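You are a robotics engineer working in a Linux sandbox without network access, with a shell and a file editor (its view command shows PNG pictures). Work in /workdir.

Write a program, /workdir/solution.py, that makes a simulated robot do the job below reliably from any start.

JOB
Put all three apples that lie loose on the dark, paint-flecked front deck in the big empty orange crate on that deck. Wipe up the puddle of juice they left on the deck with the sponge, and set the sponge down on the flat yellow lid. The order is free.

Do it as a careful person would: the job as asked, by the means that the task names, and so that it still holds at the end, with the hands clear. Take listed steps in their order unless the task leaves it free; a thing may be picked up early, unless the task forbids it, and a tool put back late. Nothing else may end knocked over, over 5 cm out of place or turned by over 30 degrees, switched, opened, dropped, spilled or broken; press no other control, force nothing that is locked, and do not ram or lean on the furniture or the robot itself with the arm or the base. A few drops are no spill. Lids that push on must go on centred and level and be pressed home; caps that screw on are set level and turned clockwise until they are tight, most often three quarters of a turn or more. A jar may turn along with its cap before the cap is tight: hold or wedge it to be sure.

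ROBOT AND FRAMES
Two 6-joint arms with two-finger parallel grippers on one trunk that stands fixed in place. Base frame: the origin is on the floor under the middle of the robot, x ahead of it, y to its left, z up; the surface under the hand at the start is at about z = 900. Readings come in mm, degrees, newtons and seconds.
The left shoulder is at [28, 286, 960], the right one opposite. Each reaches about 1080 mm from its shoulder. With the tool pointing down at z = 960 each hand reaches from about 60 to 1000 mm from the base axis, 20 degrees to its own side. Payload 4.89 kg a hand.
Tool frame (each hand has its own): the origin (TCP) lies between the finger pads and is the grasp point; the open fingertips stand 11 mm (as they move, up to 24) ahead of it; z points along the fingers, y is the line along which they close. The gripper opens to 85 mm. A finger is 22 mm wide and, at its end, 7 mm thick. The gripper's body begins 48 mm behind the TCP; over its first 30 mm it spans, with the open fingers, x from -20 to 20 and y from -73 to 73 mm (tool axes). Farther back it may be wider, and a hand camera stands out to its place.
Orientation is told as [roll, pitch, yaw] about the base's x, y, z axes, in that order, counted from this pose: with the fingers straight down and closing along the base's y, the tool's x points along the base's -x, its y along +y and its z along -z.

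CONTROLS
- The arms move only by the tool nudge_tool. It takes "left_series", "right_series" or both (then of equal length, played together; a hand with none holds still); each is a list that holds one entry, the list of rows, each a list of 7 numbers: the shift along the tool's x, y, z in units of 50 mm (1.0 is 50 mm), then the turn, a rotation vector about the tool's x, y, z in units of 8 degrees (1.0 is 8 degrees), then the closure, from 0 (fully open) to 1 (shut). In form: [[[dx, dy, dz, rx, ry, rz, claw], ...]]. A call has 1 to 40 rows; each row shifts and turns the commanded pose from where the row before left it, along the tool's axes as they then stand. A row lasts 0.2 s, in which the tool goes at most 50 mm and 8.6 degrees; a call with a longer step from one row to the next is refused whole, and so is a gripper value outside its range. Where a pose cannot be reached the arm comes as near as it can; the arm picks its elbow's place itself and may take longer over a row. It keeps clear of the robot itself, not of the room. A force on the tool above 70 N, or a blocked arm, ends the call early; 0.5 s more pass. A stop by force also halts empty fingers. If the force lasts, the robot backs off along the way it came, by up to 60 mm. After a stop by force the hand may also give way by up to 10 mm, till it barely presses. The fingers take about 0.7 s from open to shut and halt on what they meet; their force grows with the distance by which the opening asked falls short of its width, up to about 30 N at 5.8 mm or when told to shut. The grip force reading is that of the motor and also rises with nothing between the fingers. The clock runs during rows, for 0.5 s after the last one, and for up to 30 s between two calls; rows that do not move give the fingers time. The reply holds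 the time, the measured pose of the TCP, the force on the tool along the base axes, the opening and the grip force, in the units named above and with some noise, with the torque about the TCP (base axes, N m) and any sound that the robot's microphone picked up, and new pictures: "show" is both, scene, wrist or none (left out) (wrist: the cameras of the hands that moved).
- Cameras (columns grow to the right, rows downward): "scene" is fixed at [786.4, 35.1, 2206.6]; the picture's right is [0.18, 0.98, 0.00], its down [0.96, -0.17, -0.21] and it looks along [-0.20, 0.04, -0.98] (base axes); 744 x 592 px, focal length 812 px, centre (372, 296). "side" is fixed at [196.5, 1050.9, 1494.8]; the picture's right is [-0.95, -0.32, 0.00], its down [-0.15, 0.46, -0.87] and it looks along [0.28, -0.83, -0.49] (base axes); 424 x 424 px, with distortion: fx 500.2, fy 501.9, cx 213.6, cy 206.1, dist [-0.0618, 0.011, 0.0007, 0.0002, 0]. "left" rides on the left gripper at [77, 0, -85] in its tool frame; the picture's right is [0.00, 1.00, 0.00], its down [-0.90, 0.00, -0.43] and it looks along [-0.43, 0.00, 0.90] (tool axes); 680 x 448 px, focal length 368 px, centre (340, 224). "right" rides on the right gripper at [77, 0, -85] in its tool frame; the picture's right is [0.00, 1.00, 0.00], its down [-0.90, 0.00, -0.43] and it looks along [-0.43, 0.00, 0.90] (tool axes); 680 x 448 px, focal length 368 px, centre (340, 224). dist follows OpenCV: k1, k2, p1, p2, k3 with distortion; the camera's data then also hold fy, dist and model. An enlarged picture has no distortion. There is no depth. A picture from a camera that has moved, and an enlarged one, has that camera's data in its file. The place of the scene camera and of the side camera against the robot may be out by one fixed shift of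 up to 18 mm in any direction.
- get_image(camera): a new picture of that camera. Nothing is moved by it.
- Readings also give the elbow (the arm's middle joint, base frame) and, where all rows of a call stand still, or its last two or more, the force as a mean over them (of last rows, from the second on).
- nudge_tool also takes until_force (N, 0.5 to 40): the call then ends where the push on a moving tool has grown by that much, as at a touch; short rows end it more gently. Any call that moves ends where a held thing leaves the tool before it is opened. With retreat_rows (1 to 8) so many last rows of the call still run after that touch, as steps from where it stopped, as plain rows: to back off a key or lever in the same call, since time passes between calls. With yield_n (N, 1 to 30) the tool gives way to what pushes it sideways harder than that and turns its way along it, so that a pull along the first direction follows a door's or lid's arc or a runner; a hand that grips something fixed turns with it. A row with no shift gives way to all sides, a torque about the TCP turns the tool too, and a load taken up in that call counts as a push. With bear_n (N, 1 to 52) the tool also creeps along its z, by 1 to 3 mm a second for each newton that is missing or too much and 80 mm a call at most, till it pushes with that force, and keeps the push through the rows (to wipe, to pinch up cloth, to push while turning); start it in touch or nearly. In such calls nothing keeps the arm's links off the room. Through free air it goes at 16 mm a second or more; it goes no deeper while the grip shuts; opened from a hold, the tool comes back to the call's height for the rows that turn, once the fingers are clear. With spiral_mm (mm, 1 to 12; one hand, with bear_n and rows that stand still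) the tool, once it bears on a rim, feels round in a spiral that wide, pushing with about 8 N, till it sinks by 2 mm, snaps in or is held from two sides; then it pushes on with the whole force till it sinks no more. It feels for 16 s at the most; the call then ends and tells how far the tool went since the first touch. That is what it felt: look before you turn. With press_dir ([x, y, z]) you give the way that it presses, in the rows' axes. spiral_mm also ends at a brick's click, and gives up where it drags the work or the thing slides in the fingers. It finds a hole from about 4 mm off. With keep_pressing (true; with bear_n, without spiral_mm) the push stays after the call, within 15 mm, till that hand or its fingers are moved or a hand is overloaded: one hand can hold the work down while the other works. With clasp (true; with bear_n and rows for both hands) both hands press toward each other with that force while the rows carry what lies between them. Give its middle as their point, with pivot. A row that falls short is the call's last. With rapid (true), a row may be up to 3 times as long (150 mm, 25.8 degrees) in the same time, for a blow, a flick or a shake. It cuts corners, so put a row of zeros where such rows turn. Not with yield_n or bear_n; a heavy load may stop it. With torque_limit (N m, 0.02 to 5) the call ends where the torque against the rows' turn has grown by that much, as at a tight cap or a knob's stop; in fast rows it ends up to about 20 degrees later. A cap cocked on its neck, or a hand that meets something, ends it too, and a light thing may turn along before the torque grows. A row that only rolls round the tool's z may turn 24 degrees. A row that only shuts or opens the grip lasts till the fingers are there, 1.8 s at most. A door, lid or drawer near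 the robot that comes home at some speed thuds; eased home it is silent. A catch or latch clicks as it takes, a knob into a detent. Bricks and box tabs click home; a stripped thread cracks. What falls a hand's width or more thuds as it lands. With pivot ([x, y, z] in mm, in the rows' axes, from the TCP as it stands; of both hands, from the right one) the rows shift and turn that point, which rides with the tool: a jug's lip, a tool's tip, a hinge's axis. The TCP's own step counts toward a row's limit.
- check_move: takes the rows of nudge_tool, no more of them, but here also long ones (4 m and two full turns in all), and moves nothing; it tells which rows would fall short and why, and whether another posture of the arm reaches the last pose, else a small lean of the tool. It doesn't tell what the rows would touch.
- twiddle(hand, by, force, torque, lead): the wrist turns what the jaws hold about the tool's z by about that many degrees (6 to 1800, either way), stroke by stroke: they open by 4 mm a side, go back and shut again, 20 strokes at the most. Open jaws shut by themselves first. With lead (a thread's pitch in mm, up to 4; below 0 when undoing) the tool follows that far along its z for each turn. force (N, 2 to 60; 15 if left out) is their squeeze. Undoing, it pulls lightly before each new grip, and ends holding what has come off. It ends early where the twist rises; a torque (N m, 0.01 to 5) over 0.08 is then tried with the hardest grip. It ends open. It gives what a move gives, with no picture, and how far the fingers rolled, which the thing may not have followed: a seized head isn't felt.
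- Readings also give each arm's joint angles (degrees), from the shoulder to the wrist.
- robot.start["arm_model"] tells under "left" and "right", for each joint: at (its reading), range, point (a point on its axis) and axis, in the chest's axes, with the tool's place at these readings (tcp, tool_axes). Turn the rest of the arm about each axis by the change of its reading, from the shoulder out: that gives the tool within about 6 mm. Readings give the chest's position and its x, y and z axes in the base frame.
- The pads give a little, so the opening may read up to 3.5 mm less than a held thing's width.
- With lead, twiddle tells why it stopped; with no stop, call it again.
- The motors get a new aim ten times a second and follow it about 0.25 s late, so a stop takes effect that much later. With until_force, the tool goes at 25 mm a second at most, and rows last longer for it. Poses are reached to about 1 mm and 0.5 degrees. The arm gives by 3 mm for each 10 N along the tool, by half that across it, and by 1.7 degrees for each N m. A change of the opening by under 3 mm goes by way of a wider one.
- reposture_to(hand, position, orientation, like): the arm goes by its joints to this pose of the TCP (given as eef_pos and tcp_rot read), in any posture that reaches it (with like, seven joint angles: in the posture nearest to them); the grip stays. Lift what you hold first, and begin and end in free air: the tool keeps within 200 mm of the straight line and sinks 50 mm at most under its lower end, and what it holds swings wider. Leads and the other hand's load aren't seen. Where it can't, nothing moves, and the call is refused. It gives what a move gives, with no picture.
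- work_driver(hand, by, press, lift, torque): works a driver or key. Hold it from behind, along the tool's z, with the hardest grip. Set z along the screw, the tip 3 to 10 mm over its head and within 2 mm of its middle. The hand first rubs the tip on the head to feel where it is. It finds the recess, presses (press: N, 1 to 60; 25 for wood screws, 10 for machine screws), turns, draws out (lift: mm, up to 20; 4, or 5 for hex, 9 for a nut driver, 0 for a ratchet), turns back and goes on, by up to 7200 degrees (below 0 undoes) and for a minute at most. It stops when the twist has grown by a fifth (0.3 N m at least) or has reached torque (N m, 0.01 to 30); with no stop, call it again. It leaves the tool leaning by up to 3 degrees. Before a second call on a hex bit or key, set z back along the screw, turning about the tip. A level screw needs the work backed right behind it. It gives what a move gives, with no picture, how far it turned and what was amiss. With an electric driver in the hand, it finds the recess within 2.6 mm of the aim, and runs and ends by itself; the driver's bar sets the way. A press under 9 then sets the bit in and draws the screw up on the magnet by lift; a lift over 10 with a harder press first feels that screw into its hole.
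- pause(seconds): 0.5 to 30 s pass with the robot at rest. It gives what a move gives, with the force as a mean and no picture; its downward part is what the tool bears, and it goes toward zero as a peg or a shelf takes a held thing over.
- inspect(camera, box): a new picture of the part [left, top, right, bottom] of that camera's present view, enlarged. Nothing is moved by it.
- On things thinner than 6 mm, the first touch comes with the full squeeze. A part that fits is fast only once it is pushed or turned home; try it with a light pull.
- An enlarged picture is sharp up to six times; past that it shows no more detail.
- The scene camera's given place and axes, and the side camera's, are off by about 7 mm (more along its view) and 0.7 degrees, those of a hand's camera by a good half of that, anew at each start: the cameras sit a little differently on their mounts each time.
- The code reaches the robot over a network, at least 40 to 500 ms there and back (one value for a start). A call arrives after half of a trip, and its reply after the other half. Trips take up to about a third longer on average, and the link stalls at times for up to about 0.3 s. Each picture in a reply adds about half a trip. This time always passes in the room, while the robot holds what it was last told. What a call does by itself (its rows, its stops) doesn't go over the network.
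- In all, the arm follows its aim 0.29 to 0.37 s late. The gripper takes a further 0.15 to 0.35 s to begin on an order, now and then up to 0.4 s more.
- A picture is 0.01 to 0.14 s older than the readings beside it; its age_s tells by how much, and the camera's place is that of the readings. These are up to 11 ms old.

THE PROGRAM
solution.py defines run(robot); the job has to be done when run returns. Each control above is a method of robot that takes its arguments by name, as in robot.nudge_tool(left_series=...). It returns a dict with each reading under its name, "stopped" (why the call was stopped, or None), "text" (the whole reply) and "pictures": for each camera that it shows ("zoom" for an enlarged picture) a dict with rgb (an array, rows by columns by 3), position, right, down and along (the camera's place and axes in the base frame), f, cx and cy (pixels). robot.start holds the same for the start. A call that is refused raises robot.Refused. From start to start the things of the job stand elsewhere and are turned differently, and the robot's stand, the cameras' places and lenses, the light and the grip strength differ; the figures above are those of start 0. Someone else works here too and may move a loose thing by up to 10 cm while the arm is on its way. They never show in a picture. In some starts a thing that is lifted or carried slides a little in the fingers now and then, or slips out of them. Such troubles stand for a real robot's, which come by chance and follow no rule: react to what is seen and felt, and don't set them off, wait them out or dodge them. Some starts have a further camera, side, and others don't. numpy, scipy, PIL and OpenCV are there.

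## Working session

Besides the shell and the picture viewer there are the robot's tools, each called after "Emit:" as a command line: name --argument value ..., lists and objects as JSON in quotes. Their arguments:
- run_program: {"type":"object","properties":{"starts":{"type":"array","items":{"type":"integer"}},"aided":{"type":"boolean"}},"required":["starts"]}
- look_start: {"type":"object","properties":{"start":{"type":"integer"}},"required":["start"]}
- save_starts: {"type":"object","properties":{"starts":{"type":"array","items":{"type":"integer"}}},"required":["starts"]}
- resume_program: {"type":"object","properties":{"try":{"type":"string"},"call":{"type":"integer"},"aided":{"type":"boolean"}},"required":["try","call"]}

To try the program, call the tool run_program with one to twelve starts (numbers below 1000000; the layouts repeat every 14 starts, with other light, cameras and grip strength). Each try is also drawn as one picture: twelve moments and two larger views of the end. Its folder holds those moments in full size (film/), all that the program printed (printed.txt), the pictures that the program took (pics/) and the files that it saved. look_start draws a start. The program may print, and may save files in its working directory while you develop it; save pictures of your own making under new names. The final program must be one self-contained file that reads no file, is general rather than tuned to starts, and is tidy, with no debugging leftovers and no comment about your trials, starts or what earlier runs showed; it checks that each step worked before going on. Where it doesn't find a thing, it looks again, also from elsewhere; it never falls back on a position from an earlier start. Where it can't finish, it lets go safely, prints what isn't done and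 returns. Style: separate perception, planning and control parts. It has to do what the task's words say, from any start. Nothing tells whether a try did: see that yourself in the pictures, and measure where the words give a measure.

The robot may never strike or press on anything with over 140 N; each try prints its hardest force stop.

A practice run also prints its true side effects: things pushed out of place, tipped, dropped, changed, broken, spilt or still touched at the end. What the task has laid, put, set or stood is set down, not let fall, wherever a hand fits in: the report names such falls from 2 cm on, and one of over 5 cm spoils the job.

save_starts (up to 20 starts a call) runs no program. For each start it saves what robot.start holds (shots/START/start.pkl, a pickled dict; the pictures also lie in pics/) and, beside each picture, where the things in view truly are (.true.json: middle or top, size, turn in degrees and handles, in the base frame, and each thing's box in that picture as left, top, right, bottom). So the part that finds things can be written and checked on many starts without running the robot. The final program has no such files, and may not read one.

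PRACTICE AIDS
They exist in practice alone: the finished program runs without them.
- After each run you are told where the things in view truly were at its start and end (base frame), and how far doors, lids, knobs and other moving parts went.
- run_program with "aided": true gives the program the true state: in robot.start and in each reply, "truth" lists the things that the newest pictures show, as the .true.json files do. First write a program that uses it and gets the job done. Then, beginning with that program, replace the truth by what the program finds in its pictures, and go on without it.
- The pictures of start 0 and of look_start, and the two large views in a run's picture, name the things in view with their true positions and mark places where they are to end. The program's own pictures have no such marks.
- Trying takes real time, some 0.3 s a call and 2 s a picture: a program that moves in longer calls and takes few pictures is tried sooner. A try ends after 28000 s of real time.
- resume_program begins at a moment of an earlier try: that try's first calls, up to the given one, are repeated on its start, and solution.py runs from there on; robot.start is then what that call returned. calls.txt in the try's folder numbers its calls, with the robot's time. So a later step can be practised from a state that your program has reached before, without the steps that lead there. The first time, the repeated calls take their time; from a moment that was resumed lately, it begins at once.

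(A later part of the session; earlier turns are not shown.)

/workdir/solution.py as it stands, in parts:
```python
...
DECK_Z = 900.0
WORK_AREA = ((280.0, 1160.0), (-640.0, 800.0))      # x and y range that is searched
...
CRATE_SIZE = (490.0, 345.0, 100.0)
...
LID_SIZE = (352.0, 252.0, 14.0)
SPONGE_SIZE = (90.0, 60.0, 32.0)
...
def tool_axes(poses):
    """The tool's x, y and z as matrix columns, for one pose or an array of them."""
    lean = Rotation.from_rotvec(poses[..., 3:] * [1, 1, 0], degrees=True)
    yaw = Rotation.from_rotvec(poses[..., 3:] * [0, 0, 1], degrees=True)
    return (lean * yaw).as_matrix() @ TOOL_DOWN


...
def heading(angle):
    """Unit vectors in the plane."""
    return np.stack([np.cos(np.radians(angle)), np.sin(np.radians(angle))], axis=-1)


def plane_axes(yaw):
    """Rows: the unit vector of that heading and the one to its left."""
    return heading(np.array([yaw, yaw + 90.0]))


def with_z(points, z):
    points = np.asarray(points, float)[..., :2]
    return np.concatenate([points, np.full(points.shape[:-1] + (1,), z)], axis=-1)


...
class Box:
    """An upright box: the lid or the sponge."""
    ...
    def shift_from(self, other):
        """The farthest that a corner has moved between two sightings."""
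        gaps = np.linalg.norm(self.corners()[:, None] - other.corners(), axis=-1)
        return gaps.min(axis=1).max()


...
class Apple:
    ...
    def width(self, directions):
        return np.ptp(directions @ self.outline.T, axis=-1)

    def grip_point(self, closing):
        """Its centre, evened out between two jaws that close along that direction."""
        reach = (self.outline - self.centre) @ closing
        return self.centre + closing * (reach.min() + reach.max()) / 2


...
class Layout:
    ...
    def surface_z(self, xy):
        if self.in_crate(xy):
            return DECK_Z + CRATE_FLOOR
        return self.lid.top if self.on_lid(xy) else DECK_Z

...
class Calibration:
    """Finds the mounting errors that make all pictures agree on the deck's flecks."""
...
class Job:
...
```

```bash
            grip = np.r_[aim, grip[3:]]
            if abs((arm.pose[:3] - aim) @ closing) < 3:
                break
            arm.move(backed_off(grip, STANDOFF), WIPE, settle=1)
        self.spent_grips.append(grip)
        for remaining in (42, 20, 0):
            if arm.feel(backed_off(grip, remaining), 6) and np.linalg.norm((arm.pose - grip)[:3]) > 6:
                raise StepFailed("the fingers met something on the way down")
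        arm.grip(SHUT)
        if arm.opening < 1.7 * APPLE_RADIUS:
            raise StepFailed("the apple is caught by its edge only")
        arm.rise(TRAVEL_Z, CARRY)

    def place_apple(self, arm, place):
        """Carry the apple over its spot, see that the crate is still there and set it down."""
        arm.move(at_height(place, TRAVEL_Z), CARRY)
        view = self.look("scene")
        crate = find_crate(view)
        if crate is not None and crate.shift_from(self.layout.crate) > 20:
            self.layout.crate = crate
            self.layout.apples = find_apples(view, self.layout)
            place = plan_apple_place(arm.reach, place, self.layout)
            arm.move(at_height(place, TRAVEL_Z), CARRY)
        arm.move(at_height(place, place[2] + 40), WIPE)
        arm.lower(place, 3)
        arm.release()
        arm.rise(TRAVEL_Z, CARRY)

    # ---- sponge

    def use_sponge(self):
        arm = self.arms["right"]
        obstacles = self.layout.obstacles(but=self.layout.sponge)
        self.pick_sponge(arm)
        if self.puddle is not None and not self.wiped:
            self.wipe(arm, obstacles)
        self.place_sponge(arm, obstacles)
        print("the sponge is set down on the lid")

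    def pick_sponge(self, arm):
        grip = plan_sponge_grip(arm.reach, self.layout.sponge, 0)
        height = TRAVEL_Z if arm.reach.allows(at_height(grip, TRAVEL_Z)) else grip[2] + STANDOFF
        arm.travel(backed_off(grip, STANDOFF), height, settle=1)
        sponge = find_sponge(self.look(arm.hand), self.layout, area_round(grip, 110))
        if sponge is None or sponge.shift_from(self.layout.sponge) > 25:
            raise StepFailed("the sponge is no longer where it was seen")
        grip = plan_sponge_grip(arm.reach, sponge, grip[5])
        arm.move(backed_off(grip, 30), WIPE)
        if arm.feel(grip, 4) and arm.pose[2] > grip[2] + 4:
            raise StepFailed("the fingers met something on the way down")
        arm.grip(PINCH)

    def carry_sponge(self, arm, goal, obstacles):
        """Take the sponge to just above the pose, no higher than the way there asks."""
        height = carry_height(arm.pose, goal, obstacles, SPONGE_HANG)
        arm.travel(at_height(goal, goal[2] + 25), height, CARRY)

    def view_puddle(self, arm, obstacles):
        """Hold the sponge aside and look closely at the puddle's place."""
        middle = self.puddle.mean(axis=0)
        aside = make_pose((middle[0], middle[1] + 190 * arm.side, DECK_Z + SPONGE_HANG), arm.pose[5])
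        height = carry_height(arm.pose, aside, obstacles, SPONGE_HANG)
        arm.travel(at_height(aside, height), height, CARRY)
        return self.calibration.view("scene", self.enlarged(middle, 110))

    def wipe(self, arm, obstacles):
        """Wipe round after round, until one of them finds nothing more to take up."""
        bare = replace(self.layout, sponge=None)
        area = area_round(self.puddle.mean(axis=0), 100)
        view = self.view_puddle(arm, obstacles)
        juice = find_juice(view, bare, area, least_area=40)
        for _ in range(WIPE_ROUNDS):
            if juice is not None:
                self.puddle = np.vstack([self.puddle, juice])
            stops = plan_wipe(arm.reach, self.puddle, obstacles, arm.pose[5])
            self.carry_sponge(arm, stops[0], obstacles)
            arm.lower(stops[0], 5)
            arm.rub(stops)
            before, view = view, self.view_puddle(arm, obstacles)
            juice = find_juice(view, bare, area, least_area=40)
            removed = juice_removed(before, view, self.puddle)
            print(f"a round of wiping took juice off {removed} mm2")
            if juice is None and removed < 60:
                self.wiped = True
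                return

    def place_sponge(self, arm, obstacles):
        lid = find_lid(self.look("scene")) or self.layout.lid
        place = plan_sponge_place(arm.reach, lid, arm.pose[5])
        self.carry_sponge(arm, place, obstacles + [lid])
        arm.lower(place, 2)
        arm.release()
        arm.rise(arm.pose[2] + 60, WIPE)

    # ---- the whole

    def sponge_on_lid(self):
        lid, sponge = self.layout.lid, self.layout.sponge
        return lid is not None and sponge is not None and lid.inset(sponge.corners()).min() > 0

    def let_go(self):
        """Put a load back where it came from, open the hands and lift them."""
        for arm in self.arms.values():
            try:
                if arm.source is not None:
                    source = arm.source
                    if np.linalg.norm((arm.pose - source)[:3]) > 10:
                        arm.travel(at_height(source, source[2] + 35), speed=CARRY)
                        arm.lower(source, 3)
            except StepFailed as failure:
                print(f"could not put the load back: {failure}")
            arm.release()
            if lean_of(arm.pose) > 4 and arm.pose[2] < TRAVEL_Z - STANDOFF:
                arm.feel(backed_off(arm.pose, 45), 20)

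    def attempt(self, step, *arguments):
        try:
            step(*arguments)
        except (StepFailed, self.robot.Refused) as failure:
            print(f"{step.__name__} broke off: {failure}")
            self.let_go()

    def work(self):
        self.attempt(self.calibrate)
        apple_tries = sponge_tries = 0
        while True:
            self.attempt(self.take_stock)
            layout = self.layout
            loose = sorted(layout.loose_apples(), key=lambda apple: (
                sum(apple.distance(grip[:3]) < 0 for grip in self.spent_grips), apple.xy[0]))
            to_wipe = self.puddle is not None and not self.wiped
            if loose and layout.crate and apple_tries < APPLE_TRIES:
                apple_tries += 1
                self.attempt(self.shift_apple, loose[0])
            elif (layout.sponge and layout.lid and sponge_tries < SPONGE_TRIES
                  and (to_wipe or not self.sponge_on_lid())):
                sponge_tries += 1
                self.attempt(self.use_sponge)
            else:
                return

    def left_undone(self):
        stowed = len(self.layout.apples) - len(self.layout.loose_apples())
        checks = {f"{stowed} of the {APPLE_COUNT} apples are seen in the crate": stowed >= APPLE_COUNT,
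                  "the juice is not wiped up": self.wiped,
                  "the sponge is not seen on the lid": self.sponge_on_lid()}
        return [lack for lack, done in checks.items() if not done]


def run(robot):
    job = Job(robot)
    job.work()
    undone = job.left_undone()
    print("not done: " + "; ".join(undone) if undone else "the job is done")
E
cat > dev/build.sh <<'E'
cd /workdir; cat src/a_head.py src/b_perc.py src/c_plan.py src/d_ctrl.py src/e_job.py > solution.py; python3 -c "import ast;ast.parse(open('solution.py').read())"; wc -l solution.py
E
sh dev/build.sh
cat > dev/tplan.py <<'E'
import pickle,json,sys,time
exec(open('solution.py').read())
np.set_printoptions(precision=0,suppress=True,linewidth=170)
for s in range(14):
    d=pickle.load(open(f'shots/{s}/start.pkl','rb'))
    T=json.load(open(f'shots/{s}/pics/000_scene.true.json'))['things']
    RL,RR=(Reach(d['arm_model'][h],d['chest position']) for h in ('left','right'))
    if s==0: print(vars(RL),vars(RR))
    C=Calibration()
    for c in ('scene','left','right'): C.add(c,d['pictures'][c])
    C.solve(); L=find_layout(C.view('scene',d['pictures']['scene']))
    print('start',s); t0=time.time()
    for a in sorted(L.apples,key=lambda a:a.xy[0]):
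        t=min([t for t in T if t['name']=='apple'],key=lambda t:np.linalg.norm(a.centre-t['centre']))
        o=(heading(np.arange(0,360,3.))*np.array(t['size'][:2])/2)@plane_axes(t['yaw'])
        a.outline=a.centre+with_z(o,0)
        look=plan_look(RL,a.centre,240,0); obs=L.obstacles(but=a)
        g=plan_apple_grip(RL,a,obs,look[5],[])
        L.apples=[x for x in L.apples if x is not a]
        p=plan_apple_place(RL,g,L); L.apples.append(Apple(p[:3]))
        print('  look',look,'grip',g,'w %.1f gap %.0f'%(a.width(tool_axes(g)[:,1]),clearance(g[None],obs)[0]),'place',L.crate.local(p),p[3:])
    g=plan_sponge_grip(RR,L.sponge,0); obs=L.obstacles(but=L.sponge)
    w=plan_wipe(RR,L.juice,obs,g[5]); p=plan_sponge_place(RR,L.lid,w[0,5])
    print('  sponge',g,'wipe yaw',w[0,5],len(w),'lane gap %.0f'%np.linalg.norm(w[0]-w[3]),'lid-juice %.0f'%-L.lid.inset(L.juice).max(),'place',L.lid.local(p),'t %.1f'%(time.time()-t0))
E
python3 dev/tplan.py
```

```text
1074 solution.py
{'base': array([ 60., 420., 960.]), 'side_offset': np.float64(-133.98784), 'span': np.float64(817.0276905513683), 'wrist_link': np.float64(100.05088705253942), 'tool_length': np.float64(242.0)} {'base': array([  60., -420.,  960.]), 'side_offset': np.float64(134.01536), 'span': np.float64(817.0482076115283), 'wrist_link': np.float64(100.00404991799077), 'tool_length': np.float64(242.0)}
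start 0
  look [ 495.   -2. 1081.    0.    8.    0.] grip [448.  -2. 936.   0.   0.   0.] w 78.0 gap 30 place [0. 0.] [0. 0. 0.]
  look [ 613.   24. 1081.    0.    8.    0.] grip [566.  24. 936.   0.   0. -70.] w 76.0 gap 23 place [100. -75.] [  0.   0. -70.]
  look [ 739.   17. 1082.    0.    8.   10.] grip [692.  12. 936.   0.   0.  80.] w 77.0 gap 30 place [-100.   75.] [  0.   0. 110.]
  sponge [ 567. -265.  933.    0.    0.   86.] wipe yaw 85.0 6 lane gap 37 lid-juice 159 place [0. 0.] t 1.8
start 1
  look [ 597.  -54. 1081.    0.    8.    0.] grip [550. -54. 936.   0.   0.   0.] w 78.0 gap 30 place [0. 0.] [0. 0. 0.]
  look [ 697.  -28. 1081.   -4.    7.   30.] grip [656. -52. 936.   0.   0.  80.] w 76.0 gap 30 place [100. -75.] [ 0.  0. 80.]
  look [ 810.   23. 1081.   -7.   -4.  120.] grip [834. -18. 936. -14.  -8. 100.] w 76.7 gap 23 place [-125.   25.] [ -8. -14. 130.]
  sponge [ 600. -344.  933.    0.    0.  -69.] wipe yaw -90.0 6 lane gap 38 lid-juice 69 place [0. 0.] t 1.3
start 2
  look [ 543.   54. 1081.    0.    8.    0.] grip [496.  54. 936.   0.   0.   0.] w 78.0 gap 30 place [0. 0.] [0. 0. 0.]
  look [ 671.   92. 1081.    0.    8.    0.] grip [624.  92. 936.   0.   0.   0.] w 76.0 gap 30 place [125.  25.] [0. 0. 0.]
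  look [ 785.  104. 1081.   -4.    7.   30.] grip [744.  80. 936.   0.   0.  80.] w 77.0 gap 30 place [-100.   75.] [  0.   0. 110.]
  sponge [ 594. -277.  933.    0.    0.  -84.] wipe yaw -85.0 6 lane gap 33 lid-juice 71 place [0. 0.] t 2.0
start 3
  look [ 505.   66. 1081.    0.    8.    0.] grip [458.  66. 936.   0.   0. -10.] w 78.0 gap 30 place [0. 0.] [  0.   0. -10.]
  look [ 661.   56. 1081.    0.    8.    0.] grip [614.  56. 936.   0.   0. -40.] w 76.5 gap 25 place [125.  -0.] [  0.   0. -10.]
  look [ 761.   86. 1081.   -4.    7.   30.] grip [720.  62. 936.   0.   0.   0.] w 77.0 gap 28 place [-100.  -75.] [  0.   0. -90.]
  sponge [ 428. -285.  933.    0.    0.    9.] wipe yaw 10.0 6 lane gap 26 lid-juice 53 place [0. 0.] t 2.1
start 4
  look [ 543.  -52. 1081.    0.    8.    0.] grip [496. -52. 936.   4.   7.   0.] w 77.8 gap 20 place [0. 0.] [4. 7. 0.]
  look [ 691.  -28. 1081.    0.    8.    0.] grip [644. -28. 936.   0.   0. 100.] w 76.0 gap 28 place [125.  25.] [  0.   0. 100.]
  look [ 793.    5. 1082.   -8.    0.  100.] grip [798. -42. 936.  -4.  -7.  80.] w 76.4 gap 23 place [-125.    0.] [-7. -4. 50.]
  sponge [ 490. -399.  933.    0.    0.  -41.] wipe yaw 0.0 6 lane gap 28 lid-juice 30 place [0. 0.] t 1.6
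start 5
  look [ 579.   36. 1081.    0.    8.    0.] grip [532.  36. 936.   0.   0.  40.] w 78.0 gap 30 place [0. 0.] [ 0.  0. 40.]
  look [ 719.   26. 1081.    0.    8.    0.] grip [672.  26. 936.   0.   0. -40.] w 76.0 gap 30 place [-125.   -0.] [  0.   0. -40.]
  look [ 792.   59. 1081.   -8.    0.   90.] grip [792.  12. 936.  -8.   0.  90.] w 77.0 gap 28 place [125.   0.] [-4.  7. 30.]
  sponge [ 557. -283.  933.    0.    0.   49.] wipe yaw 25.0 6 lane gap 25 lid-juice 63 place [0. 0.] t 1.8
start 6
  look [ 527.  -52. 1081.    0.    8.    0.] grip [480. -52. 936.   0.   0.  70.] w 78.0 gap 25 place [0. 0.] [ 0.  0. 70.]
  look [ 655.  -36. 1081.    0.    8.    0.] grip [608. -36. 936.   0.   0. -20.] w 76.0 gap 23 place [-100.  -75.] [  0.   0. -20.]
  look [ 760.   -5. 1081.   -7.    4.   60.] grip [736. -46. 936.   0.   0. -20.] w 77.0 gap 22 place [125.   0.] [ 0.  0. 40.]
  sponge [ 474. -328.  933.    0.    0.   21.] wipe yaw 20.0 6 lane gap 27 lid-juice 82 place [0. 0.] t 1.6
start 7
  look [ 553.  -22. 1081.    0.    8.    0.] grip [506. -22. 936.   0.   0.  90.] w 78.0 gap 30 place [0. 0.] [ 0.  0. 90.]
  look [ 697.   16. 1081.    0.    8.    0.] grip [650.  16. 936.   7.  -4.  70.] w 76.0 gap 18 place [125.  25.] [ 7. -4. 70.]
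  look [ 792.   53. 1081.   -7.    4.   60.] grip [768.  12. 936.   7.  -4.  60.] w 80.8 gap 18 place [-100.  -50.] [ -4.  -7. -30.]
  sponge [ 540. -271.  933.    0.    0.  -30.] wipe yaw -20.0 6 lane gap 38 lid-juice 70 place [0. 0.] t 1.7
start 8
  look [ 559.   48. 1081.    0.    8.    0.] grip [512.  48. 936.  14.   8. -40.] w 79.3 gap 17 place [0. 0.] [ 14.   8. -40.]
  look [ 677.   48. 1081.    0.    8.    0.] grip [630.  48. 936.   7.  -4.  60.] w 77.5 gap 24 place [125.  25.] [ 7. -4. 60.]
  look [ 794.   99. 1081.   -7.    4.   60.] grip [770.  58. 936.   7.   4. 130.] w 79.9 gap 17 place [-100.  -25.] [  7.   4. 130.]
  sponge [ 518. -243.  933.    0.    0.  -11.] wipe yaw -5.0 6 lane gap 31 lid-juice 33 place [0. 0.] t 1.5
start 9
  look [ 493.  -74. 1081.    0.    8.    0.] grip [446. -74. 936.   0.   0.  80.] w 78.0 gap 29 place [0. 0.] [ 0.  0. 80.]
  look [ 625.  -44. 1081.    0.    8.    0.] grip [578. -44. 936.   7.  -4.  60.] w 77.5 gap 24 place [125.  25.] [ 7. -4. 60.]
  look [ 724.   -7. 1081.   -7.    4.   60.] grip [700. -48. 936.   7.  -4.  50.] w 79.9 gap 21 place [-100.  -75.] [ -0.  -8. -10.]
  sponge [ 425. -344.  933.    0.    0.   35.] wipe yaw 35.0 6 lane gap 27 lid-juice 69 place [0. 0.] t 1.6
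start 10
  look [ 535.  -10. 1081.    0.    8.    0.] grip [488. -10. 936.   7.  -4.  30.] w 77.9 gap 19 place [0. 0.] [ 7. -4. 30.]
  look [ 661.    4. 1081.    0.    8.    0.] grip [614.   4. 936.   7.  -4.  60.] w 76.5 gap 24 place [125.  25.] [ 7. -4. 60.]
  look [ 794.   53. 1081.   -7.    4.   60.] grip [770.  12. 936.   7.  -4. 120.] w 80.2 gap 23 place [-125.  -50.] [-4. -7. 30.]
  sponge [ 482. -303.  933.    0.    0.   77.] wipe yaw 90.0 6 lane gap 40 lid-juice 67 place [0. 0.] t 1.6
start 11
  look [ 545.   -0. 1081.    0.    8.    0.] grip [498.   0. 936.   0.   0.   0.] w 78.0 gap 30 place [0. 0.] [0. 0. 0.]
  look [ 659.   -2. 1081.    0.    8.    0.] grip [612.  -2. 936.   0.   0.   0.] w 76.0 gap 30 place [125. -25.] [0. 0. 0.]
  look [ 757.   42. 1081.   -4.    7.   30.] grip [716.  18. 936.   0.   0.  10.] w 77.0 gap 30 place [-100.   75.] [  0.   0. 100.]
  sponge [ 583. -346.  933.    0.    0.  -24.] wipe yaw -25.0 6 lane gap 37 lid-juice 79 place [0. 0.] t 2.0
start 12
  look [ 509.   38. 1081.    0.    8.    0.] grip [462.  38. 936.   0.   0. -60.] w 78.1 gap 26 place [0. 0.] [  0.   0. -60.]
  look [ 673.    6. 1081.    0.    8.    0.] grip [626.   6. 936.   0.   0.   0.] w 76.0 gap 30 place [-100.  -75.] [0. 0. 0.]
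  look [ 766.   73. 1081.   -7.    4.   60.] grip [742.  32. 936.   0.   0.  30.] w 77.0 gap 30 place [125.   0.] [ 0.  0. 60.]
  sponge [ 557. -349.  933.    0.    0.   55.] wipe yaw 55.0 6 lane gap 35 lid-juice 111 place [0. 0.] t 2.2
start 13
  look [ 551.   34. 1081.    0.    8.    0.] grip [504.  34. 936.   0.   0.  90.] w 78.0 gap 24 place [0. 0.] [ 0.  0. 90.]
  look [ 679.   46. 1081.    0.    8.    0.] grip [632.  46. 936.   7.   4. 120.] w 77.5 gap 25 place [125. -25.] [  7.   4. 120.]
  look [ 796.   97. 1081.   -7.    4.   60.] grip [772.  56. 936.   7.   4. 130.] w 79.9 gap 18 place [-100.  -25.] [  7.   4. 130.]
  sponge [ 599. -293.  933.    0.    0.  -57.] wipe yaw -85.0 6 lane gap 37 lid-juice 72 place [0. 0.] t 2.1
```

```bash
cd /workdir; cat > dev/logwrap.py <<'E'


# ---- dev only: log every call
import pickle
np.set_printoptions(precision=1, suppress=True, linewidth=200)
class Spy:
    def __init__(s, robot):
        s._r = robot; s.start = robot.start; s.Refused = robot.Refused; s.log = open('log.txt', 'w'); s.n = 0
        s.truth = robot.start.get('truth')
    def __getattr__(s, name):
        def call(**kw):
            r = getattr(s._r, name)(**kw); s.n += 1
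            if r.get('truth'): s.truth = r['truth']
            if name == 'nudge_tool':
                h = 'left' if 'left_series' in kw else 'right'
                o = {k: v for k, v in kw.items() if 'series' not in k}
                print(s.n, 't', r['time'], h[0], len(kw[h + '_series'][0]), o or '', r[h + '_eef_pos'], r[h + '_tcp_rot'], 'F', r[h + '_wrist_force'], 'open', r[h + '_opening'], 'grip', r[h + '_grip_force'], r['stopped'] or '', *[l for l in r['text'].split('\n') if 'sound' in l or 'heard' in l], file=s.log, flush=True)
            else: print(s.n, name, kw, file=s.log, flush=True)
            return r
        return call
_run = run
def run(robot):
    global SPY
    SPY = Spy(robot)
    _solve = Calibration.solve
    def solve(self):
        r = _solve(self); print('   mounts', r, {k: np.round(v, 2).tolist() for k, v in self.mounts.items()}, file=SPY.log, flush=True); return r
    Calibration.solve = solve
    _pick = Job.pick_apple
    def pick(self, arm, grip):
        print('   grip planned', grip, file=SPY.log, flush=True); _pick(self, arm, grip)
    Job.pick_apple = pick
    _meas = Job.measure_apple
    def meas(self, arm, e, r):
        a = _meas(self, arm, e, r); an = np.arange(0, 180, 5.); w = a.width(with_z(heading(an), 0)); c = tool_axes(arm.pose)[:, 1]
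        print('   apple', a.centre, 'grip point', a.grip_point(c), 'w %.1f..%.1f at %.0f, across %.1f' % (w.min(), w.max(), an[w.argmin()], a.width(c)), file=SPY.log, flush=True); return a
    Job.measure_apple = meas
    _run(SPY)
E
cat > dev/aided.py <<'E'


# ---- dev only: truth in place of the finders
def _things(name): return [t for t in SPY.truth if t['name'] == name]
def _note(*a): print('   ', *a, file=SPY.log, flush=True)
_fc, _fl, _fs, _fa, _ta = find_crate, find_lid, find_sponge, find_apples, trace_apple
def _box(cls, name, size, seen):
    t = _things(name)
    if not t: return None
    b = cls(np.array(t[0]['centre'][:2]), t[0]['yaw'], size, DECK_Z)
    _note('ERR', name, seen and (seen.xy - b.xy, round(seen.shift_from(b), 1))); return b
def find_crate(v): return _box(Crate, 'crate', CRATE_SIZE, _fc(v))
def find_lid(v): return _box(Box, 'crate lid', LID_SIZE, _fl(v))
def find_sponge(v, layout, area=WORK_AREA):
    seen = _fs(v, layout, area); t = _things('sponge')
    if not t: return None
    q = np.array(t[0]['corners'])[:, :2]; e = max(q[1]-q[0]+q[2]-q[3], q[2]-q[1]+q[3]-q[0], key=np.linalg.norm)
    xy = np.array(t[0]['centre'][:2]); b = Box(xy, np.degrees(np.arctan2(e[1], e[0])), SPONGE_SIZE, layout.surface_z(xy))
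    _note('ERR sponge', seen and (seen.xy - b.xy, round(seen.shift_from(b), 1))); return b
def find_apples(v, layout, area=WORK_AREA):
    seen = _fa(v, layout, area); out = [Apple(np.array(t['centre'])) for t in _things('apple')]
    _note('ERR apples', len(seen), [min((s.centre - a.centre for a in out), key=np.linalg.norm) for s in seen]); return out
def trace_apple(v, centre):
    seen = _ta(v, with_z(centre, 937)); t = min(_things('apple'), key=lambda t: np.linalg.norm(t['centre'] - centre))
    if seen:
        an = np.arange(0, 180, 5.); w = seen.width(with_z(heading(an), 0)); c = v.axes[:, 0]
        _note('ERR trace', t['size'], seen.centre - centre, 'across %.1f' % ((seen.grip_point(c) - centre) @ c), 'w %.1f..%.1f' % (w.min(), w.max()), 'dir', (an[w.argmin()] - t['yaw'] + 90) % 180 - 90)
    return Apple(centre, centre + with_z((heading(np.arange(0, 360, 3.)) * np.array(t['size'][:2]) / 2) @ plane_axes(t['yaw']), 0))
E
sh dev/build.sh; cat dev/logwrap.py dev/aided.py >> solution.py
```

```text
1074 solution.py
```

Emit:
run_program --starts '[1,8]' --aided true

```text
start 1: the program ran to its end; ended at 264 s after 117 calls; force stops 0; side effects: none; picture: runs/007_start1/film.png
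truly, at the start (base frame, mm): apple middle [550.0, -51.0, 938.0], turned 90.0 degrees; crate middle [690.0, 353.0, 950.0], turned -18.0 degrees; apple middle [654.0, -48.0, 936.0], turned -2.0 degrees; apple middle [837.0, -15.0, 936.0], turned -174.0 degrees; sponge middle [601.0, -341.0, 916.0]; crate lid middle [840.0, -280.0, 907.0], turned 90.0 degrees
truly, at the end (base frame, mm): apple middle [690.0, 354.0, 945.0], turned 91.0 degrees; crate middle [690.0, 353.0, 950.0], turned -18.0 degrees; apple middle [617.0, 455.0, 943.0], turned -2.0 degrees; apple middle [803.0, 292.0, 943.0], turned -144.0 degrees; sponge middle [841.0, -281.0, 930.0]; crate lid middle [840.0, -280.0, 907.0], turned 90.0 degrees
cameras calibrated, matches: {'scene': 357, 'left': 776, 'right': 647}
an apple is set down in the crate
an apple is set down in the crate
an apple is set down in the crate
a round of wiping took juice off 6926 mm2
a round of wiping took juice off 7326 mm2
a round of wiping took juice off 90 mm2
a round of wiping took juice off 0 mm2
the sponge is set down on the lid
the job is done

start 8: the program ran to its end; ended at 257 s after 112 calls; force stops 0; side effects: none; picture: runs/007_start8/film.png
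truly, at the start (base frame, mm): apple middle [514.0, 52.0, 938.0], turned -100.0 degrees; crate middle [625.0, 372.0, 950.0], turned 90.0 degrees; apple middle [627.0, 50.0, 936.0], turned 90.0 degrees; apple middle [769.0, 60.0, 936.0], turned 90.0 degrees; sponge middle [519.0, -241.0, 916.0]; crate lid middle [801.0, -154.0, 907.0], turned 177.0 degrees
truly, at the end (base frame, mm): apple middle [626.0, 372.0, 945.0], turned -100.0 degrees; crate middle [625.0, 372.0, 950.0], turned 90.0 degrees; apple middle [626.0, 498.0, 943.0], turned 91.0 degrees; apple middle [650.0, 273.0, 943.0], turned 89.0 degrees; sponge middle [801.0, -154.0, 930.0]; crate lid middle [801.0, -154.0, 907.0], turned 177.0 degrees
cameras calibrated, matches: {'scene': 248, 'left': 469, 'right': 433}
an apple is set down in the crate
an apple is set down in the crate
an apple is set down in the crate
a round of wiping took juice off 7011 mm2
a round of wiping took juice off 6037 mm2
a round of wiping took juice off 0 mm2
the sponge is set down on the lid
the job is done
```

```bash
cd /workdir; sed 's/the force on the tool changed by as much as was asked.*/TOUCH/' runs/007_start1/log.txt | cut -c1-210 | grep -v "get_image" | head -150
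```

```text
1 t 2.8 r 10  [389.7, -590.1, 1200.2] [0.1, -0.1, 0.0] F [-1.3, -0.8, -0.4] open 85.3 grip 0.1 
2 t 6.5 l 13  [618.5, -38.2, 1104.5] [-1.3, 7.9, -70.1] F [0.7, -1.4, 0.0] open 85.2 grip 0.0 
4 t 10.4 l 13  [638.4, 0.3, 1183.9] [0.0, 8.1, 0.1] F [-0.7, 0.1, -0.2] open 85.2 grip 0.0 
6 t 14.6 l 13  [619.0, 38.4, 1104.9] [1.2, 7.8, 70.0] F [-0.1, 0.2, -0.4] open 85.2 grip 0.0 
   mounts {'scene': 0, 'left': 226, 'right': 0} {'scene': [0.0, 0.0, 0.0, 0.0, 0.0, 0.0], 'left': [4.83, -2.46, -9.37, 0.54, -0.7, -0.25], 'right': [0.0, 0.0, 0.0, 0.0, 0.0, 0.0]}
8 t 19.3 l 16  [390.0, 591.1, 1197.8] [-0.1, 0.0, 0.4] F [-0.3, -0.2, -1.1] open 85.2 grip 0.1 
9 t 23.0 r 13  [569.7, -237.7, 1101.7] [-1.5, 7.7, -70.1] F [0.7, 0.1, 0.7] open 85.3 grip 0.1 
11 t 26.9 r 13  [587.4, -200.5, 1184.7] [0.1, 8.3, 0.1] F [-0.1, 0.1, -0.2] open 85.3 grip 0.1 
13 t 30.8 r 13  [570.1, -162.4, 1105.0] [1.2, 7.7, 70.0] F [-0.6, -1.3, 0.1] open 85.3 grip 0.1 
   mounts {'scene': 0, 'left': 524, 'right': 542} {'scene': [0.0, 0.0, 0.0, 0.0, 0.0, 0.0], 'left': [5.07, -1.43, -10.16, 0.67, -0.72, -0.44], 'right': [-0.64, 2.8, 3.97, 0.04, 0.1, 0.01]}
15 t 34.9 r 13  [390.2, -590.9, 1202.3] [-0.1, -0.2, 0.3] F [1.1, 0.9, -0.3] open 85.3 grip 0.0 
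16 inspect {'camera': 'scene', 'box': [197, 156, 520, 479]}
   mounts {'scene': 357, 'left': 776, 'right': 647} {'scene': [-7.88, -5.39, 1.79, -0.09, -0.97, 0.15], 'left': [5.05, -1.45, -10.22, 0.66, -0.71, -0.44], 'right': [-0.62, 2.83, 3.92, 0.05, 0.1, 0.01]}
    ERR crate (array([-0. ,  1.9]), np.float64(5.2))
    ERR crate lid (array([-1.8,  1.4]), np.float64(2.5))
    ERR sponge (array([-1. , -1.3]), np.float64(2.0))
    ERR apples 3 [array([-2.,  1., -1.]), array([-5.,  1.,  1.]), array([0., 0., 1.])]
18 t 41.6 l 19  [593.4, -54.7, 1084.1] [0.2, 8.2, -0.2] F [0.3, 0.5, -0.2] open 85.2 grip 0.1 
    ERR apples 1 [array([ 0.,  2., -1.])]
    ERR trace [78.0, 84.0, 76.0] [ 0.5  1.6 -1. ] across 1.7 w 83.9..87.5 dir -5.0
   apple [550. -51. 938.] grip point [550. -51. 938.] w 78.0..84.0 at 90, across 78.0
   grip planned [550. -51. 937.   0.   0.   0.]
20 t 44.2 l 4  [550.2, -49.8, 1064.0] [-0.1, 0.3, -0.2] F [0.6, -0.8, -0.3] open 85.2 grip 0.0 
21 t 46.0 l 5  [549.7, -50.9, 1006.5] [-0.1, -0.4, 0.3] F [0.4, 0.7, 0.1] open 85.2 grip 0.1 
    ERR apples 1 [array([20.,  2., -1.])]
    ERR trace [78.0, 84.0, 76.0] [ 3.3  1.5 -1. ] across 1.5 w 77.0..85.8 dir 85.0
   apple [550. -51. 938.] grip point [550. -51. 938.] w 78.0..84.0 at 90, across 78.0
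23 t 48.5 l 7 {'until_force': 6} [550.2, -51.4, 979.6] [0.2, 0.0, -0.2] F [0.2, 0.0, -0.3] open 85.2 grip 0.1 
24 t 50.5 l 6 {'until_force': 6} [549.6, -50.2, 956.6] [-0.1, 0.3, 0.3] F [-0.1, -0.7, -1.7] open 85.2 grip 0.1 
25 t 52.3 l 5 {'until_force': 6} [550.7, -51.3, 936.6] [0.2, 0.0, -0.2] F [-0.2, 0.1, -0.7] open 85.2 grip 0.0 
26 t 54.6 l 2  [550.9, -51.2, 937.3] [0.0, -0.3, -0.2] F [0.7, -0.8, 3.0] open 75.4 grip 33.4 
27 t 56.6 l 6  [550.3, -52.1, 1066.2] [0.0, -0.3, -0.2] F [-0.3, 0.3, -2.2] open 75.4 grip 32.8 
28 t 60.6 l 16  [691.3, 353.5, 1062.4] [0.1, 0.1, -0.3] F [-0.8, -0.3, -2.4] open 75.4 grip 33.0 
    ERR crate (array([-0.1,  1.2]), np.float64(4.3))
30 t 63.2 l 6  [690.1, 352.3, 983.6] [-0.3, -0.1, 0.2] F [0.1, 0.5, -2.8] open 75.4 grip 33.4 
31 t 66.3 l 14 {'until_force': 3} [690.6, 353.2, 944.5] [0.1, 0.3, 0.2] F [-0.5, 0.0, -2.4] open 75.4 grip 33.2 stopped in row 12 (left hand): TOUCH
32 t 67.9 l 2  [690.6, 353.2, 944.6] [0.1, 0.3, 0.2] F [0.3, 0.0, 0.3] open 85.2 grip 0.1 
33 t 69.9 l 6  [688.3, 352.7, 1065.6] [0.1, 0.2, 0.2] F [0.7, 0.0, -0.3] open 85.2 grip 0.0 
34 t 72.9 l 11  [391.2, 592.4, 1199.3] [-0.2, -0.4, 0.2] F [0.5, -0.2, 0.4] open 85.2 grip 0.1 
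    ERR crate (array([-0.1,  1.3]), np.float64(4.3))
    ERR crate lid (array([-1.5,  1.3]), np.float64(2.5))
    ERR sponge (array([-1. , -1.3]), np.float64(1.9))
    ERR apples 3 [array([-5.,  1.,  1.]), array([0., 0., 1.]), array([-2.4,  3.9, -1. ])]
36 t 78.7 l 19  [696.7, -45.5, 1077.7] [1.6, 8.4, 9.7] F [-0.5, -0.2, -0.1] open 85.2 grip 0.2 
    ERR apples 1 [array([0., 0., 1.])]
    ERR trace [76.0, 78.0, 74.0] [-1.2 -0.9  1. ] across -0.4 w 74.0..77.2 dir 37.0
   apple [654. -48. 936.] grip point [654. -48. 936.] w 76.0..78.0 at 0, across 77.9
   grip planned [654. -48. 935.   0.   0.  80.]
38 t 82.7 l 12  [654.7, -47.9, 1063.5] [-0.3, 0.0, 80.0] F [-0.1, -0.1, 0.5] open 85.2 grip 0.0 
39 t 84.5 l 5  [654.5, -48.2, 1003.7] [-0.1, -0.1, 79.9] F [1.6, -0.6, -0.5] open 85.2 grip 0.1 
    ERR apples 1 [array([0., 2., 1.])]
    ERR trace [76.0, 78.0, 74.0] [-0.8 -4.3  1. ] across 0.0 w 69.8..75.4 dir 72.0
   apple [654. -48. 936.] grip point [654. -48. 936.] w 76.0..78.0 at 0, across 76.0
41 t 86.8 l 6 {'until_force': 6} [653.2, -48.0, 978.8] [0.2, 0.3, 80.4] F [-0.1, 0.2, 0.1] open 85.2 grip 0.1 
42 t 88.8 l 6 {'until_force': 6} [653.2, -48.0, 954.8] [-0.1, -0.1, 79.9] F [0.3, 0.1, -0.1] open 85.2 grip 0.1 
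43 t 90.7 l 5 {'until_force': 6} [654.1, -47.6, 934.4] [-0.1, -0.1, 79.9] F [-0.2, 0.0, -0.6] open 85.2 grip 0.2 
44 t 92.9 l 2  [654.5, -48.1, 935.3] [0.0, -0.3, 79.8] F [-0.5, 0.6, 0.2] open 77.0 grip 33.2 
45 t 95.1 l 7  [655.1, -48.5, 1063.4] [0.1, -0.3, 79.9] F [-0.1, -0.5, -2.5] open 77.0 grip 33.6 
46 t 99.5 l 18  [618.4, 455.3, 1064.1] [0.0, -0.1, 79.8] F [-0.8, -0.4, -2.4] open 77.0 grip 32.9 
    ERR crate (array([0.1, 1.8]), np.float64(4.6))
48 t 102.0 l 6  [616.1, 454.9, 983.5] [-0.2, 0.2, 80.2] F [0.1, -0.5, -1.0] open 77.0 grip 33.8 
49 t 105.1 l 14 {'until_force': 3} [617.8, 455.7, 942.3] [-0.2, 0.2, 80.2] F [0.2, -0.1, -2.6] open 77.0 grip 33.0 stopped in row 12 (left hand): TOUCH
50 t 106.7 l 2  [617.9, 455.7, 942.4] [-0.2, 0.2, 80.2] F [0.8, 0.3, 0.0] open 85.3 grip 0.0 
51 t 108.8 l 6  [619.5, 454.7, 1065.1] [-0.2, 0.2, 80.2] F [0.6, 0.1, 0.6] open 85.3 grip 0.0 
52 t 112.2 l 13  [389.3, 590.8, 1201.3] [-0.2, 0.1, -0.4] F [0.1, 0.2, 0.3] open 85.3 grip 0.0 
    ERR crate (array([-0.1,  1.6]), np.float64(4.7))
    ERR crate lid (array([-0.8,  1.5]), np.float64(2.0))
    ERR sponge (array([-0.9, -1.4]), np.float64(1.8))
    ERR apples 3 [array([-5.,  1.,  1.]), array([-1. , -3.6,  1. ]), array([-2.4,  3.9, -1. ])]
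54 t 118.3 l 20  [814.9, 28.3, 1076.3] [0.1, 7.8, 120.3] F [0.3, 0.7, 0.2] open 85.3 grip 0.1 
    ERR apples 1 [array([-2.,  0.,  1.])]
    ERR trace [77.0, 82.0, 74.0] [-1.  -0.7  1. ] across 1.4 w 75.8..78.8 dir 14.0
   apple [837. -15. 936.] grip point [837. -15. 936.] w 77.0..82.0 at 5, across 77.8
   grip planned [837.  -15.  935.  -13.9  -8.  100. ]
56 t 120.8 l 6  [827.9, 2.2, 1064.7] [-5.6, 15.0, 99.2] F [0.4, -0.2, -0.9] open 85.3 grip 0.0 
57 t 122.6 l 5  [828.7, 1.6, 1002.6] [-5.6, 15.0, 99.2] F [-0.1, 0.1, 0.1] open 85.3 grip 0.0 
    ERR apples 1 [array([-4.,  0.,  1.])]
    ERR trace [77.0, 82.0, 74.0] [-2.5 -2.   1. ] across 2.5 w 73.6..76.9 dir 29.0
   apple [837. -15. 936.] grip point [837. -15. 936.] w 77.0..82.0 at 5, across 76.7
59 t 125.1 l 7 {'until_force': 6} [830.7, -3.8, 975.1] [-5.6, 15.0, 99.2] F [-0.4, 0.6, -0.7] open 85.3 grip 0.0 
60 t 126.9 l 5 {'until_force': 6} [835.0, -11.5, 955.4] [-5.6, 15.0, 99.2] F [0.7, -1.0, 0.4] open 85.3 grip 0.1 
61 t 128.7 l 5 {'until_force': 6} [836.9, -14.3, 935.1] [-5.6, 15.0, 99.2] F [0.0, -0.1, 0.0] open 85.3 grip 0.1 
62 t 131.1 l 2  [836.9, -14.6, 934.4] [-5.5, 15.0, 99.2] F [0.9, 0.6, 0.3] open 73.9 grip 33.3 
63 t 133.3 l 7  [836.3, -15.4, 1065.5] [-5.6, 14.9, 99.2] F [-0.6, 0.0, -1.6] open 73.9 grip 33.1 
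64 t 136.7 l 12  [800.4, 291.1, 1063.2] [-5.6, 15.1, 129.5] F [-0.8, 0.4, -2.7] open 73.9 grip 33.7 
    ERR crate (array([0.1, 1.5]), np.float64(4.3))
66 t 139.2 l 6  [800.8, 289.8, 983.7] [-5.6, 15.1, 129.4] F [-0.3, 0.5, -2.3] open 73.9 grip 33.3 
67 t 142.5 l 14 {'until_force': 3} [801.3, 291.3, 941.4] [-5.6, 15.1, 129.5] F [0.3, 0.4, -1.8] open 73.9 grip 33.5 stopped in row 13 (left hand): TOUCH
68 t 144.1 l 2  [802.4, 291.9, 941.5] [-5.6, 14.6, 128.9] F [0.1, -0.3, 0.6] open 85.4 grip 0.2 
69 t 146.1 l 6  [800.9, 293.0, 1063.8] [-5.6, 14.6, 129.0] F [0.0, -0.4, -0.2] open 85.4 grip 0.1 
70 t 151.1 l 21  [386.9, 587.5, 1199.7] [-0.1, -0.3, 0.0] F [-0.6, 0.1, 0.7] open 85.4 grip 0.0 
    ERR crate (array([0.3, 1.7]), np.float64(5.0))
    ERR crate lid (array([-1.3,  1.5]), np.float64(2.6))
    ERR sponge (array([-0.9, -1.3]), np.float64(1.9))
    ERR apples 3 [array([-4.1, -3.7,  1. ]), array([-1. , -3.6,  1. ]), array([-2.4,  3.9, -1. ])]
72 t 155.4 r 11  [603.7, -342.7, 1064.6] [-0.4, 0.1, -69.2] F [0.5, -0.1, 0.1] open 85.3 grip 0.0 
73 t 157.2 r 5  [601.0, -341.4, 1001.8] [0.3, -0.1, -69.1] F [-0.5, 0.2, 0.2] open 85.3 grip 0.1 
    ERR sponge (array([-0.4,  0.9]), np.float64(1.0))
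75 t 159.0 r 3  [600.5, -340.7, 964.8] [0.2, -0.1, -68.6] F [0.2, 0.0, 0.1] open 85.3 grip 0.1 
76 t 161.4 r 8 {'until_force': 4} [601.5, -341.1, 932.5] [-0.3, -0.3, -69.1] F [-1.0, 0.9, -0.4] open 85.3 grip 0.1 
77 t 163.6 r 2  [602.0, -341.1, 934.7] [-0.3, 0.2, -69.1] F [-0.1, -0.6, 5.5] open 40.4 grip 7.9 
78 t 165.2 r 4  [600.2, -342.0, 964.0] [-0.4, 0.2, -69.1] F [-0.2, 0.1, -0.5] open 40.2 grip 5.9 
79 t 166.8 r 4  [599.5, -389.1, 967.7] [-0.2, -0.2, -69.1] F [0.1, -0.1, 0.6] open 40.2 grip 7.1 
80 inspect {'camera': 'scene', 'box': [388, 330, 482, 425]}
81 t 169.9 r 9  [536.8, -175.8, 967.5] [0.2, 0.3, -89.7] F [-0.1, -0.2, -0.7] open 40.2 grip 6.2 
82 t 172.5 r 10 {'until_force': 5} [536.6, -174.8, 938.0] [0.5, 0.0, -90.2] F [-0.1, -0.2, 3.5] open 40.5 grip 6.8 stopped in row 9 (right hand): TOUCH
83 t 177.5 r 21 {'bear_n': 8.0} [537.8, -175.9, 931.9] [0.3, 0.0, -90.3] F [3.2, 0.1, 6.7] open 41.0 grip 8.3 
84 t 182.9 r 23 {'bear_n': 8.0} [537.6, -215.5, 931.3] [0.0, 0.0, -89.7] F [3.6, 0.7, 7.6] open 41.0 grip 8.7 
85 t 184.5 r 4  [536.0, -216.0, 963.5] [-0.8, 0.0, -89.7] F [-0.3, 0.1, -0.1] open 39.8 grip 6.4 
86 t 187.0 r 8  [598.8, -389.2, 966.7] [0.2, -0.1, -89.7] F [-0.1, -1.1, -0.7] open 39.8 grip 7.1 
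87 inspect {'camera': 'scene', 'box': [388, 330, 482, 425]}
88 t 190.1 r 9  [536.2, -174.6, 968.1] [0.0, 0.0, -89.7] F [0.6, 0.4, -0.8] open 39.8 grip 6.6 
89 t 192.8 r 10 {'until_force': 5} [536.9, -176.0, 938.1] [-0.1, 0.0, -90.2] F [0.4, 0.4, 2.9] open 40.5 grip 7.8 stopped in row 10 (right hand): TOUCH
90 t 197.8 r 21 {'bear_n': 8.0} [538.7, -175.6, 931.9] [0.4, 0.1, -90.2] F [2.9, -0.1, 6.3] open 40.9 grip 9.3 
91 t 203.2 r 23 {'bear_n': 8.0} [537.6, -216.0, 930.8] [0.3, -0.1, -89.7] F [3.4, -0.3, 7.7] open 40.9 grip 9.0 
92 t 204.8 r 4  [536.2, -215.9, 964.6] [-0.4, -0.1, -89.7] F [-1.6, 0.2, -0.6] open 39.9 grip 6.3 
93 t 207.2 r 8  [597.9, -389.1, 967.0] [-0.2, -0.1, -89.6] F [0.1, 0.4, -0.8] open 39.9 grip 6.3 
94 inspect {'camera': 'scene', 'box': [388, 330, 482, 425]}
95 t 210.2 r 9  [538.0, -176.0, 966.6] [0.2, -0.2, -90.3] F [0.2, -0.3, 0.1] open 39.9 grip 6.2 
96 t 212.8 r 10 {'until_force': 5} [537.1, -175.1, 938.2] [0.2, -0.1, -90.2] F [-0.6, 0.7, 2.4] open 40.3 grip 7.9 stopped in row 9 (right hand): TOUCH
97 t 217.8 r 21 {'bear_n': 8.0} [538.2, -176.4, 931.7] [0.4, 0.4, -89.6] F [2.5, 0.3, 6.2] open 41.0 grip 8.9 
98 t 223.2 r 23 {'bear_n': 8.0} [536.9, -215.5, 931.0] [-0.1, -0.1, -90.1] F [3.4, -1.2, 7.4] open 41.0 grip 8.4 
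99 t 224.8 r 4  [536.6, -215.6, 963.2] [-0.6, -0.1, -90.1] F [0.3, -0.3, 1.2] open 40.0 grip 6.6 
100 t 227.2 r 8  [597.0, -390.1, 967.4] [0.2, 0.2, -90.1] F [-0.3, 0.4, -0.9] open 40.0 grip 6.0 
101 inspect {'camera': 'scene', 'box': [388, 330, 482, 425]}
102 t 230.5 r 9  [537.5, -174.6, 966.1] [-0.1, -0.3, -90.1] F [-0.6, 0.0, 0.0] open 40.0 grip 6.3 
103 t 233.2 r 10 {'until_force': 5} [538.0, -174.5, 938.0] [0.1, 0.0, -90.1] F [-1.0, 0.5, 1.8] open 40.2 grip 7.1 stopped in row 10 (right hand): TOUCH
104 t 238.1 r 21 {'bear_n': 8.0} [539.2, -175.9, 931.5] [0.6, 0.0, -90.1] F [3.6, -0.7, 6.3] open 40.8 grip 8.9 
105 t 243.5 r 23 {'bear_n': 8.0} [536.4, -216.3, 930.8] [0.0, 0.1, -89.7] F [3.9, 0.3, 7.3] open 40.8 grip 9.0 
106 t 245.2 r 4  [535.0, -217.3, 963.5] [-0.8, 0.2, -89.7] F [-0.5, -0.7, -0.6] open 40.0 grip 6.5 
107 t 247.6 r 8  [597.8, -387.9, 968.0] [-0.2, -0.2, -89.7] F [0.6, -0.3, 0.1] open 40.0 grip 6.0 
108 inspect {'camera': 'scene', 'box': [388, 330, 482, 425]}
    ERR crate lid (array([-1.5,  1.3]), np.float64(2.5))
110 t 249.4 r 1  [598.4, -388.4, 980.6] [0.2, 0.0, -89.7] F [-0.2, 0.1, -1.5] open 40.0 grip 6.1 
111 t 252.4 r 11  [839.2, -279.3, 979.9] [-0.1, -0.1, -89.7] F [0.6, -0.1, 0.1] open 40.0 grip 7.0 
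112 t 254.8 r 10 {'until_force': 2} [840.8, -280.6, 955.3] [0.0, -0.1, -89.7] F [0.1, -0.4, 0.6] open 40.0 grip 6.3 stopped in row 9 (right hand): TOUCH
113 t 256.7 r 2  [840.9, -280.6, 955.0] [0.0, -0.1, -89.7] F [-0.4, 0.0, 0.4] open 84.7 grip 0.0 
114 t 258.5 r 5  [841.2, -281.4, 1016.0] [0.0, 0.0, -89.7] F [0.1, 0.3, 0.4] open 84.7 grip 0.0 
115 t 260.1 r 4  [841.0, -281.3, 1064.2] [0.0, -0.1, -89.7] F [1.0, 1.1, -0.6] open 84.7 grip 0.1 
116 t 263.9 r 15  [388.6, -588.9, 1195.3] [0.2, -0.1, 0.1] F [0.9, 0.1, 0.3] open 84.7 grip 0.0 
    ERR crate (array([-0.2,  1.6]), np.float64(4.7))
    ERR crate lid (array([-1.8,  1.4]), np.float64(2.5))
    ERR sponge (array([-0.8,  1.9]), np.float64(5.3))
    ERR apples 3 [array([-4.1, -3.7,  1. ]), array([-1. , -3.6,  1. ]), array([-2.4,  3.9, -1. ])]
```

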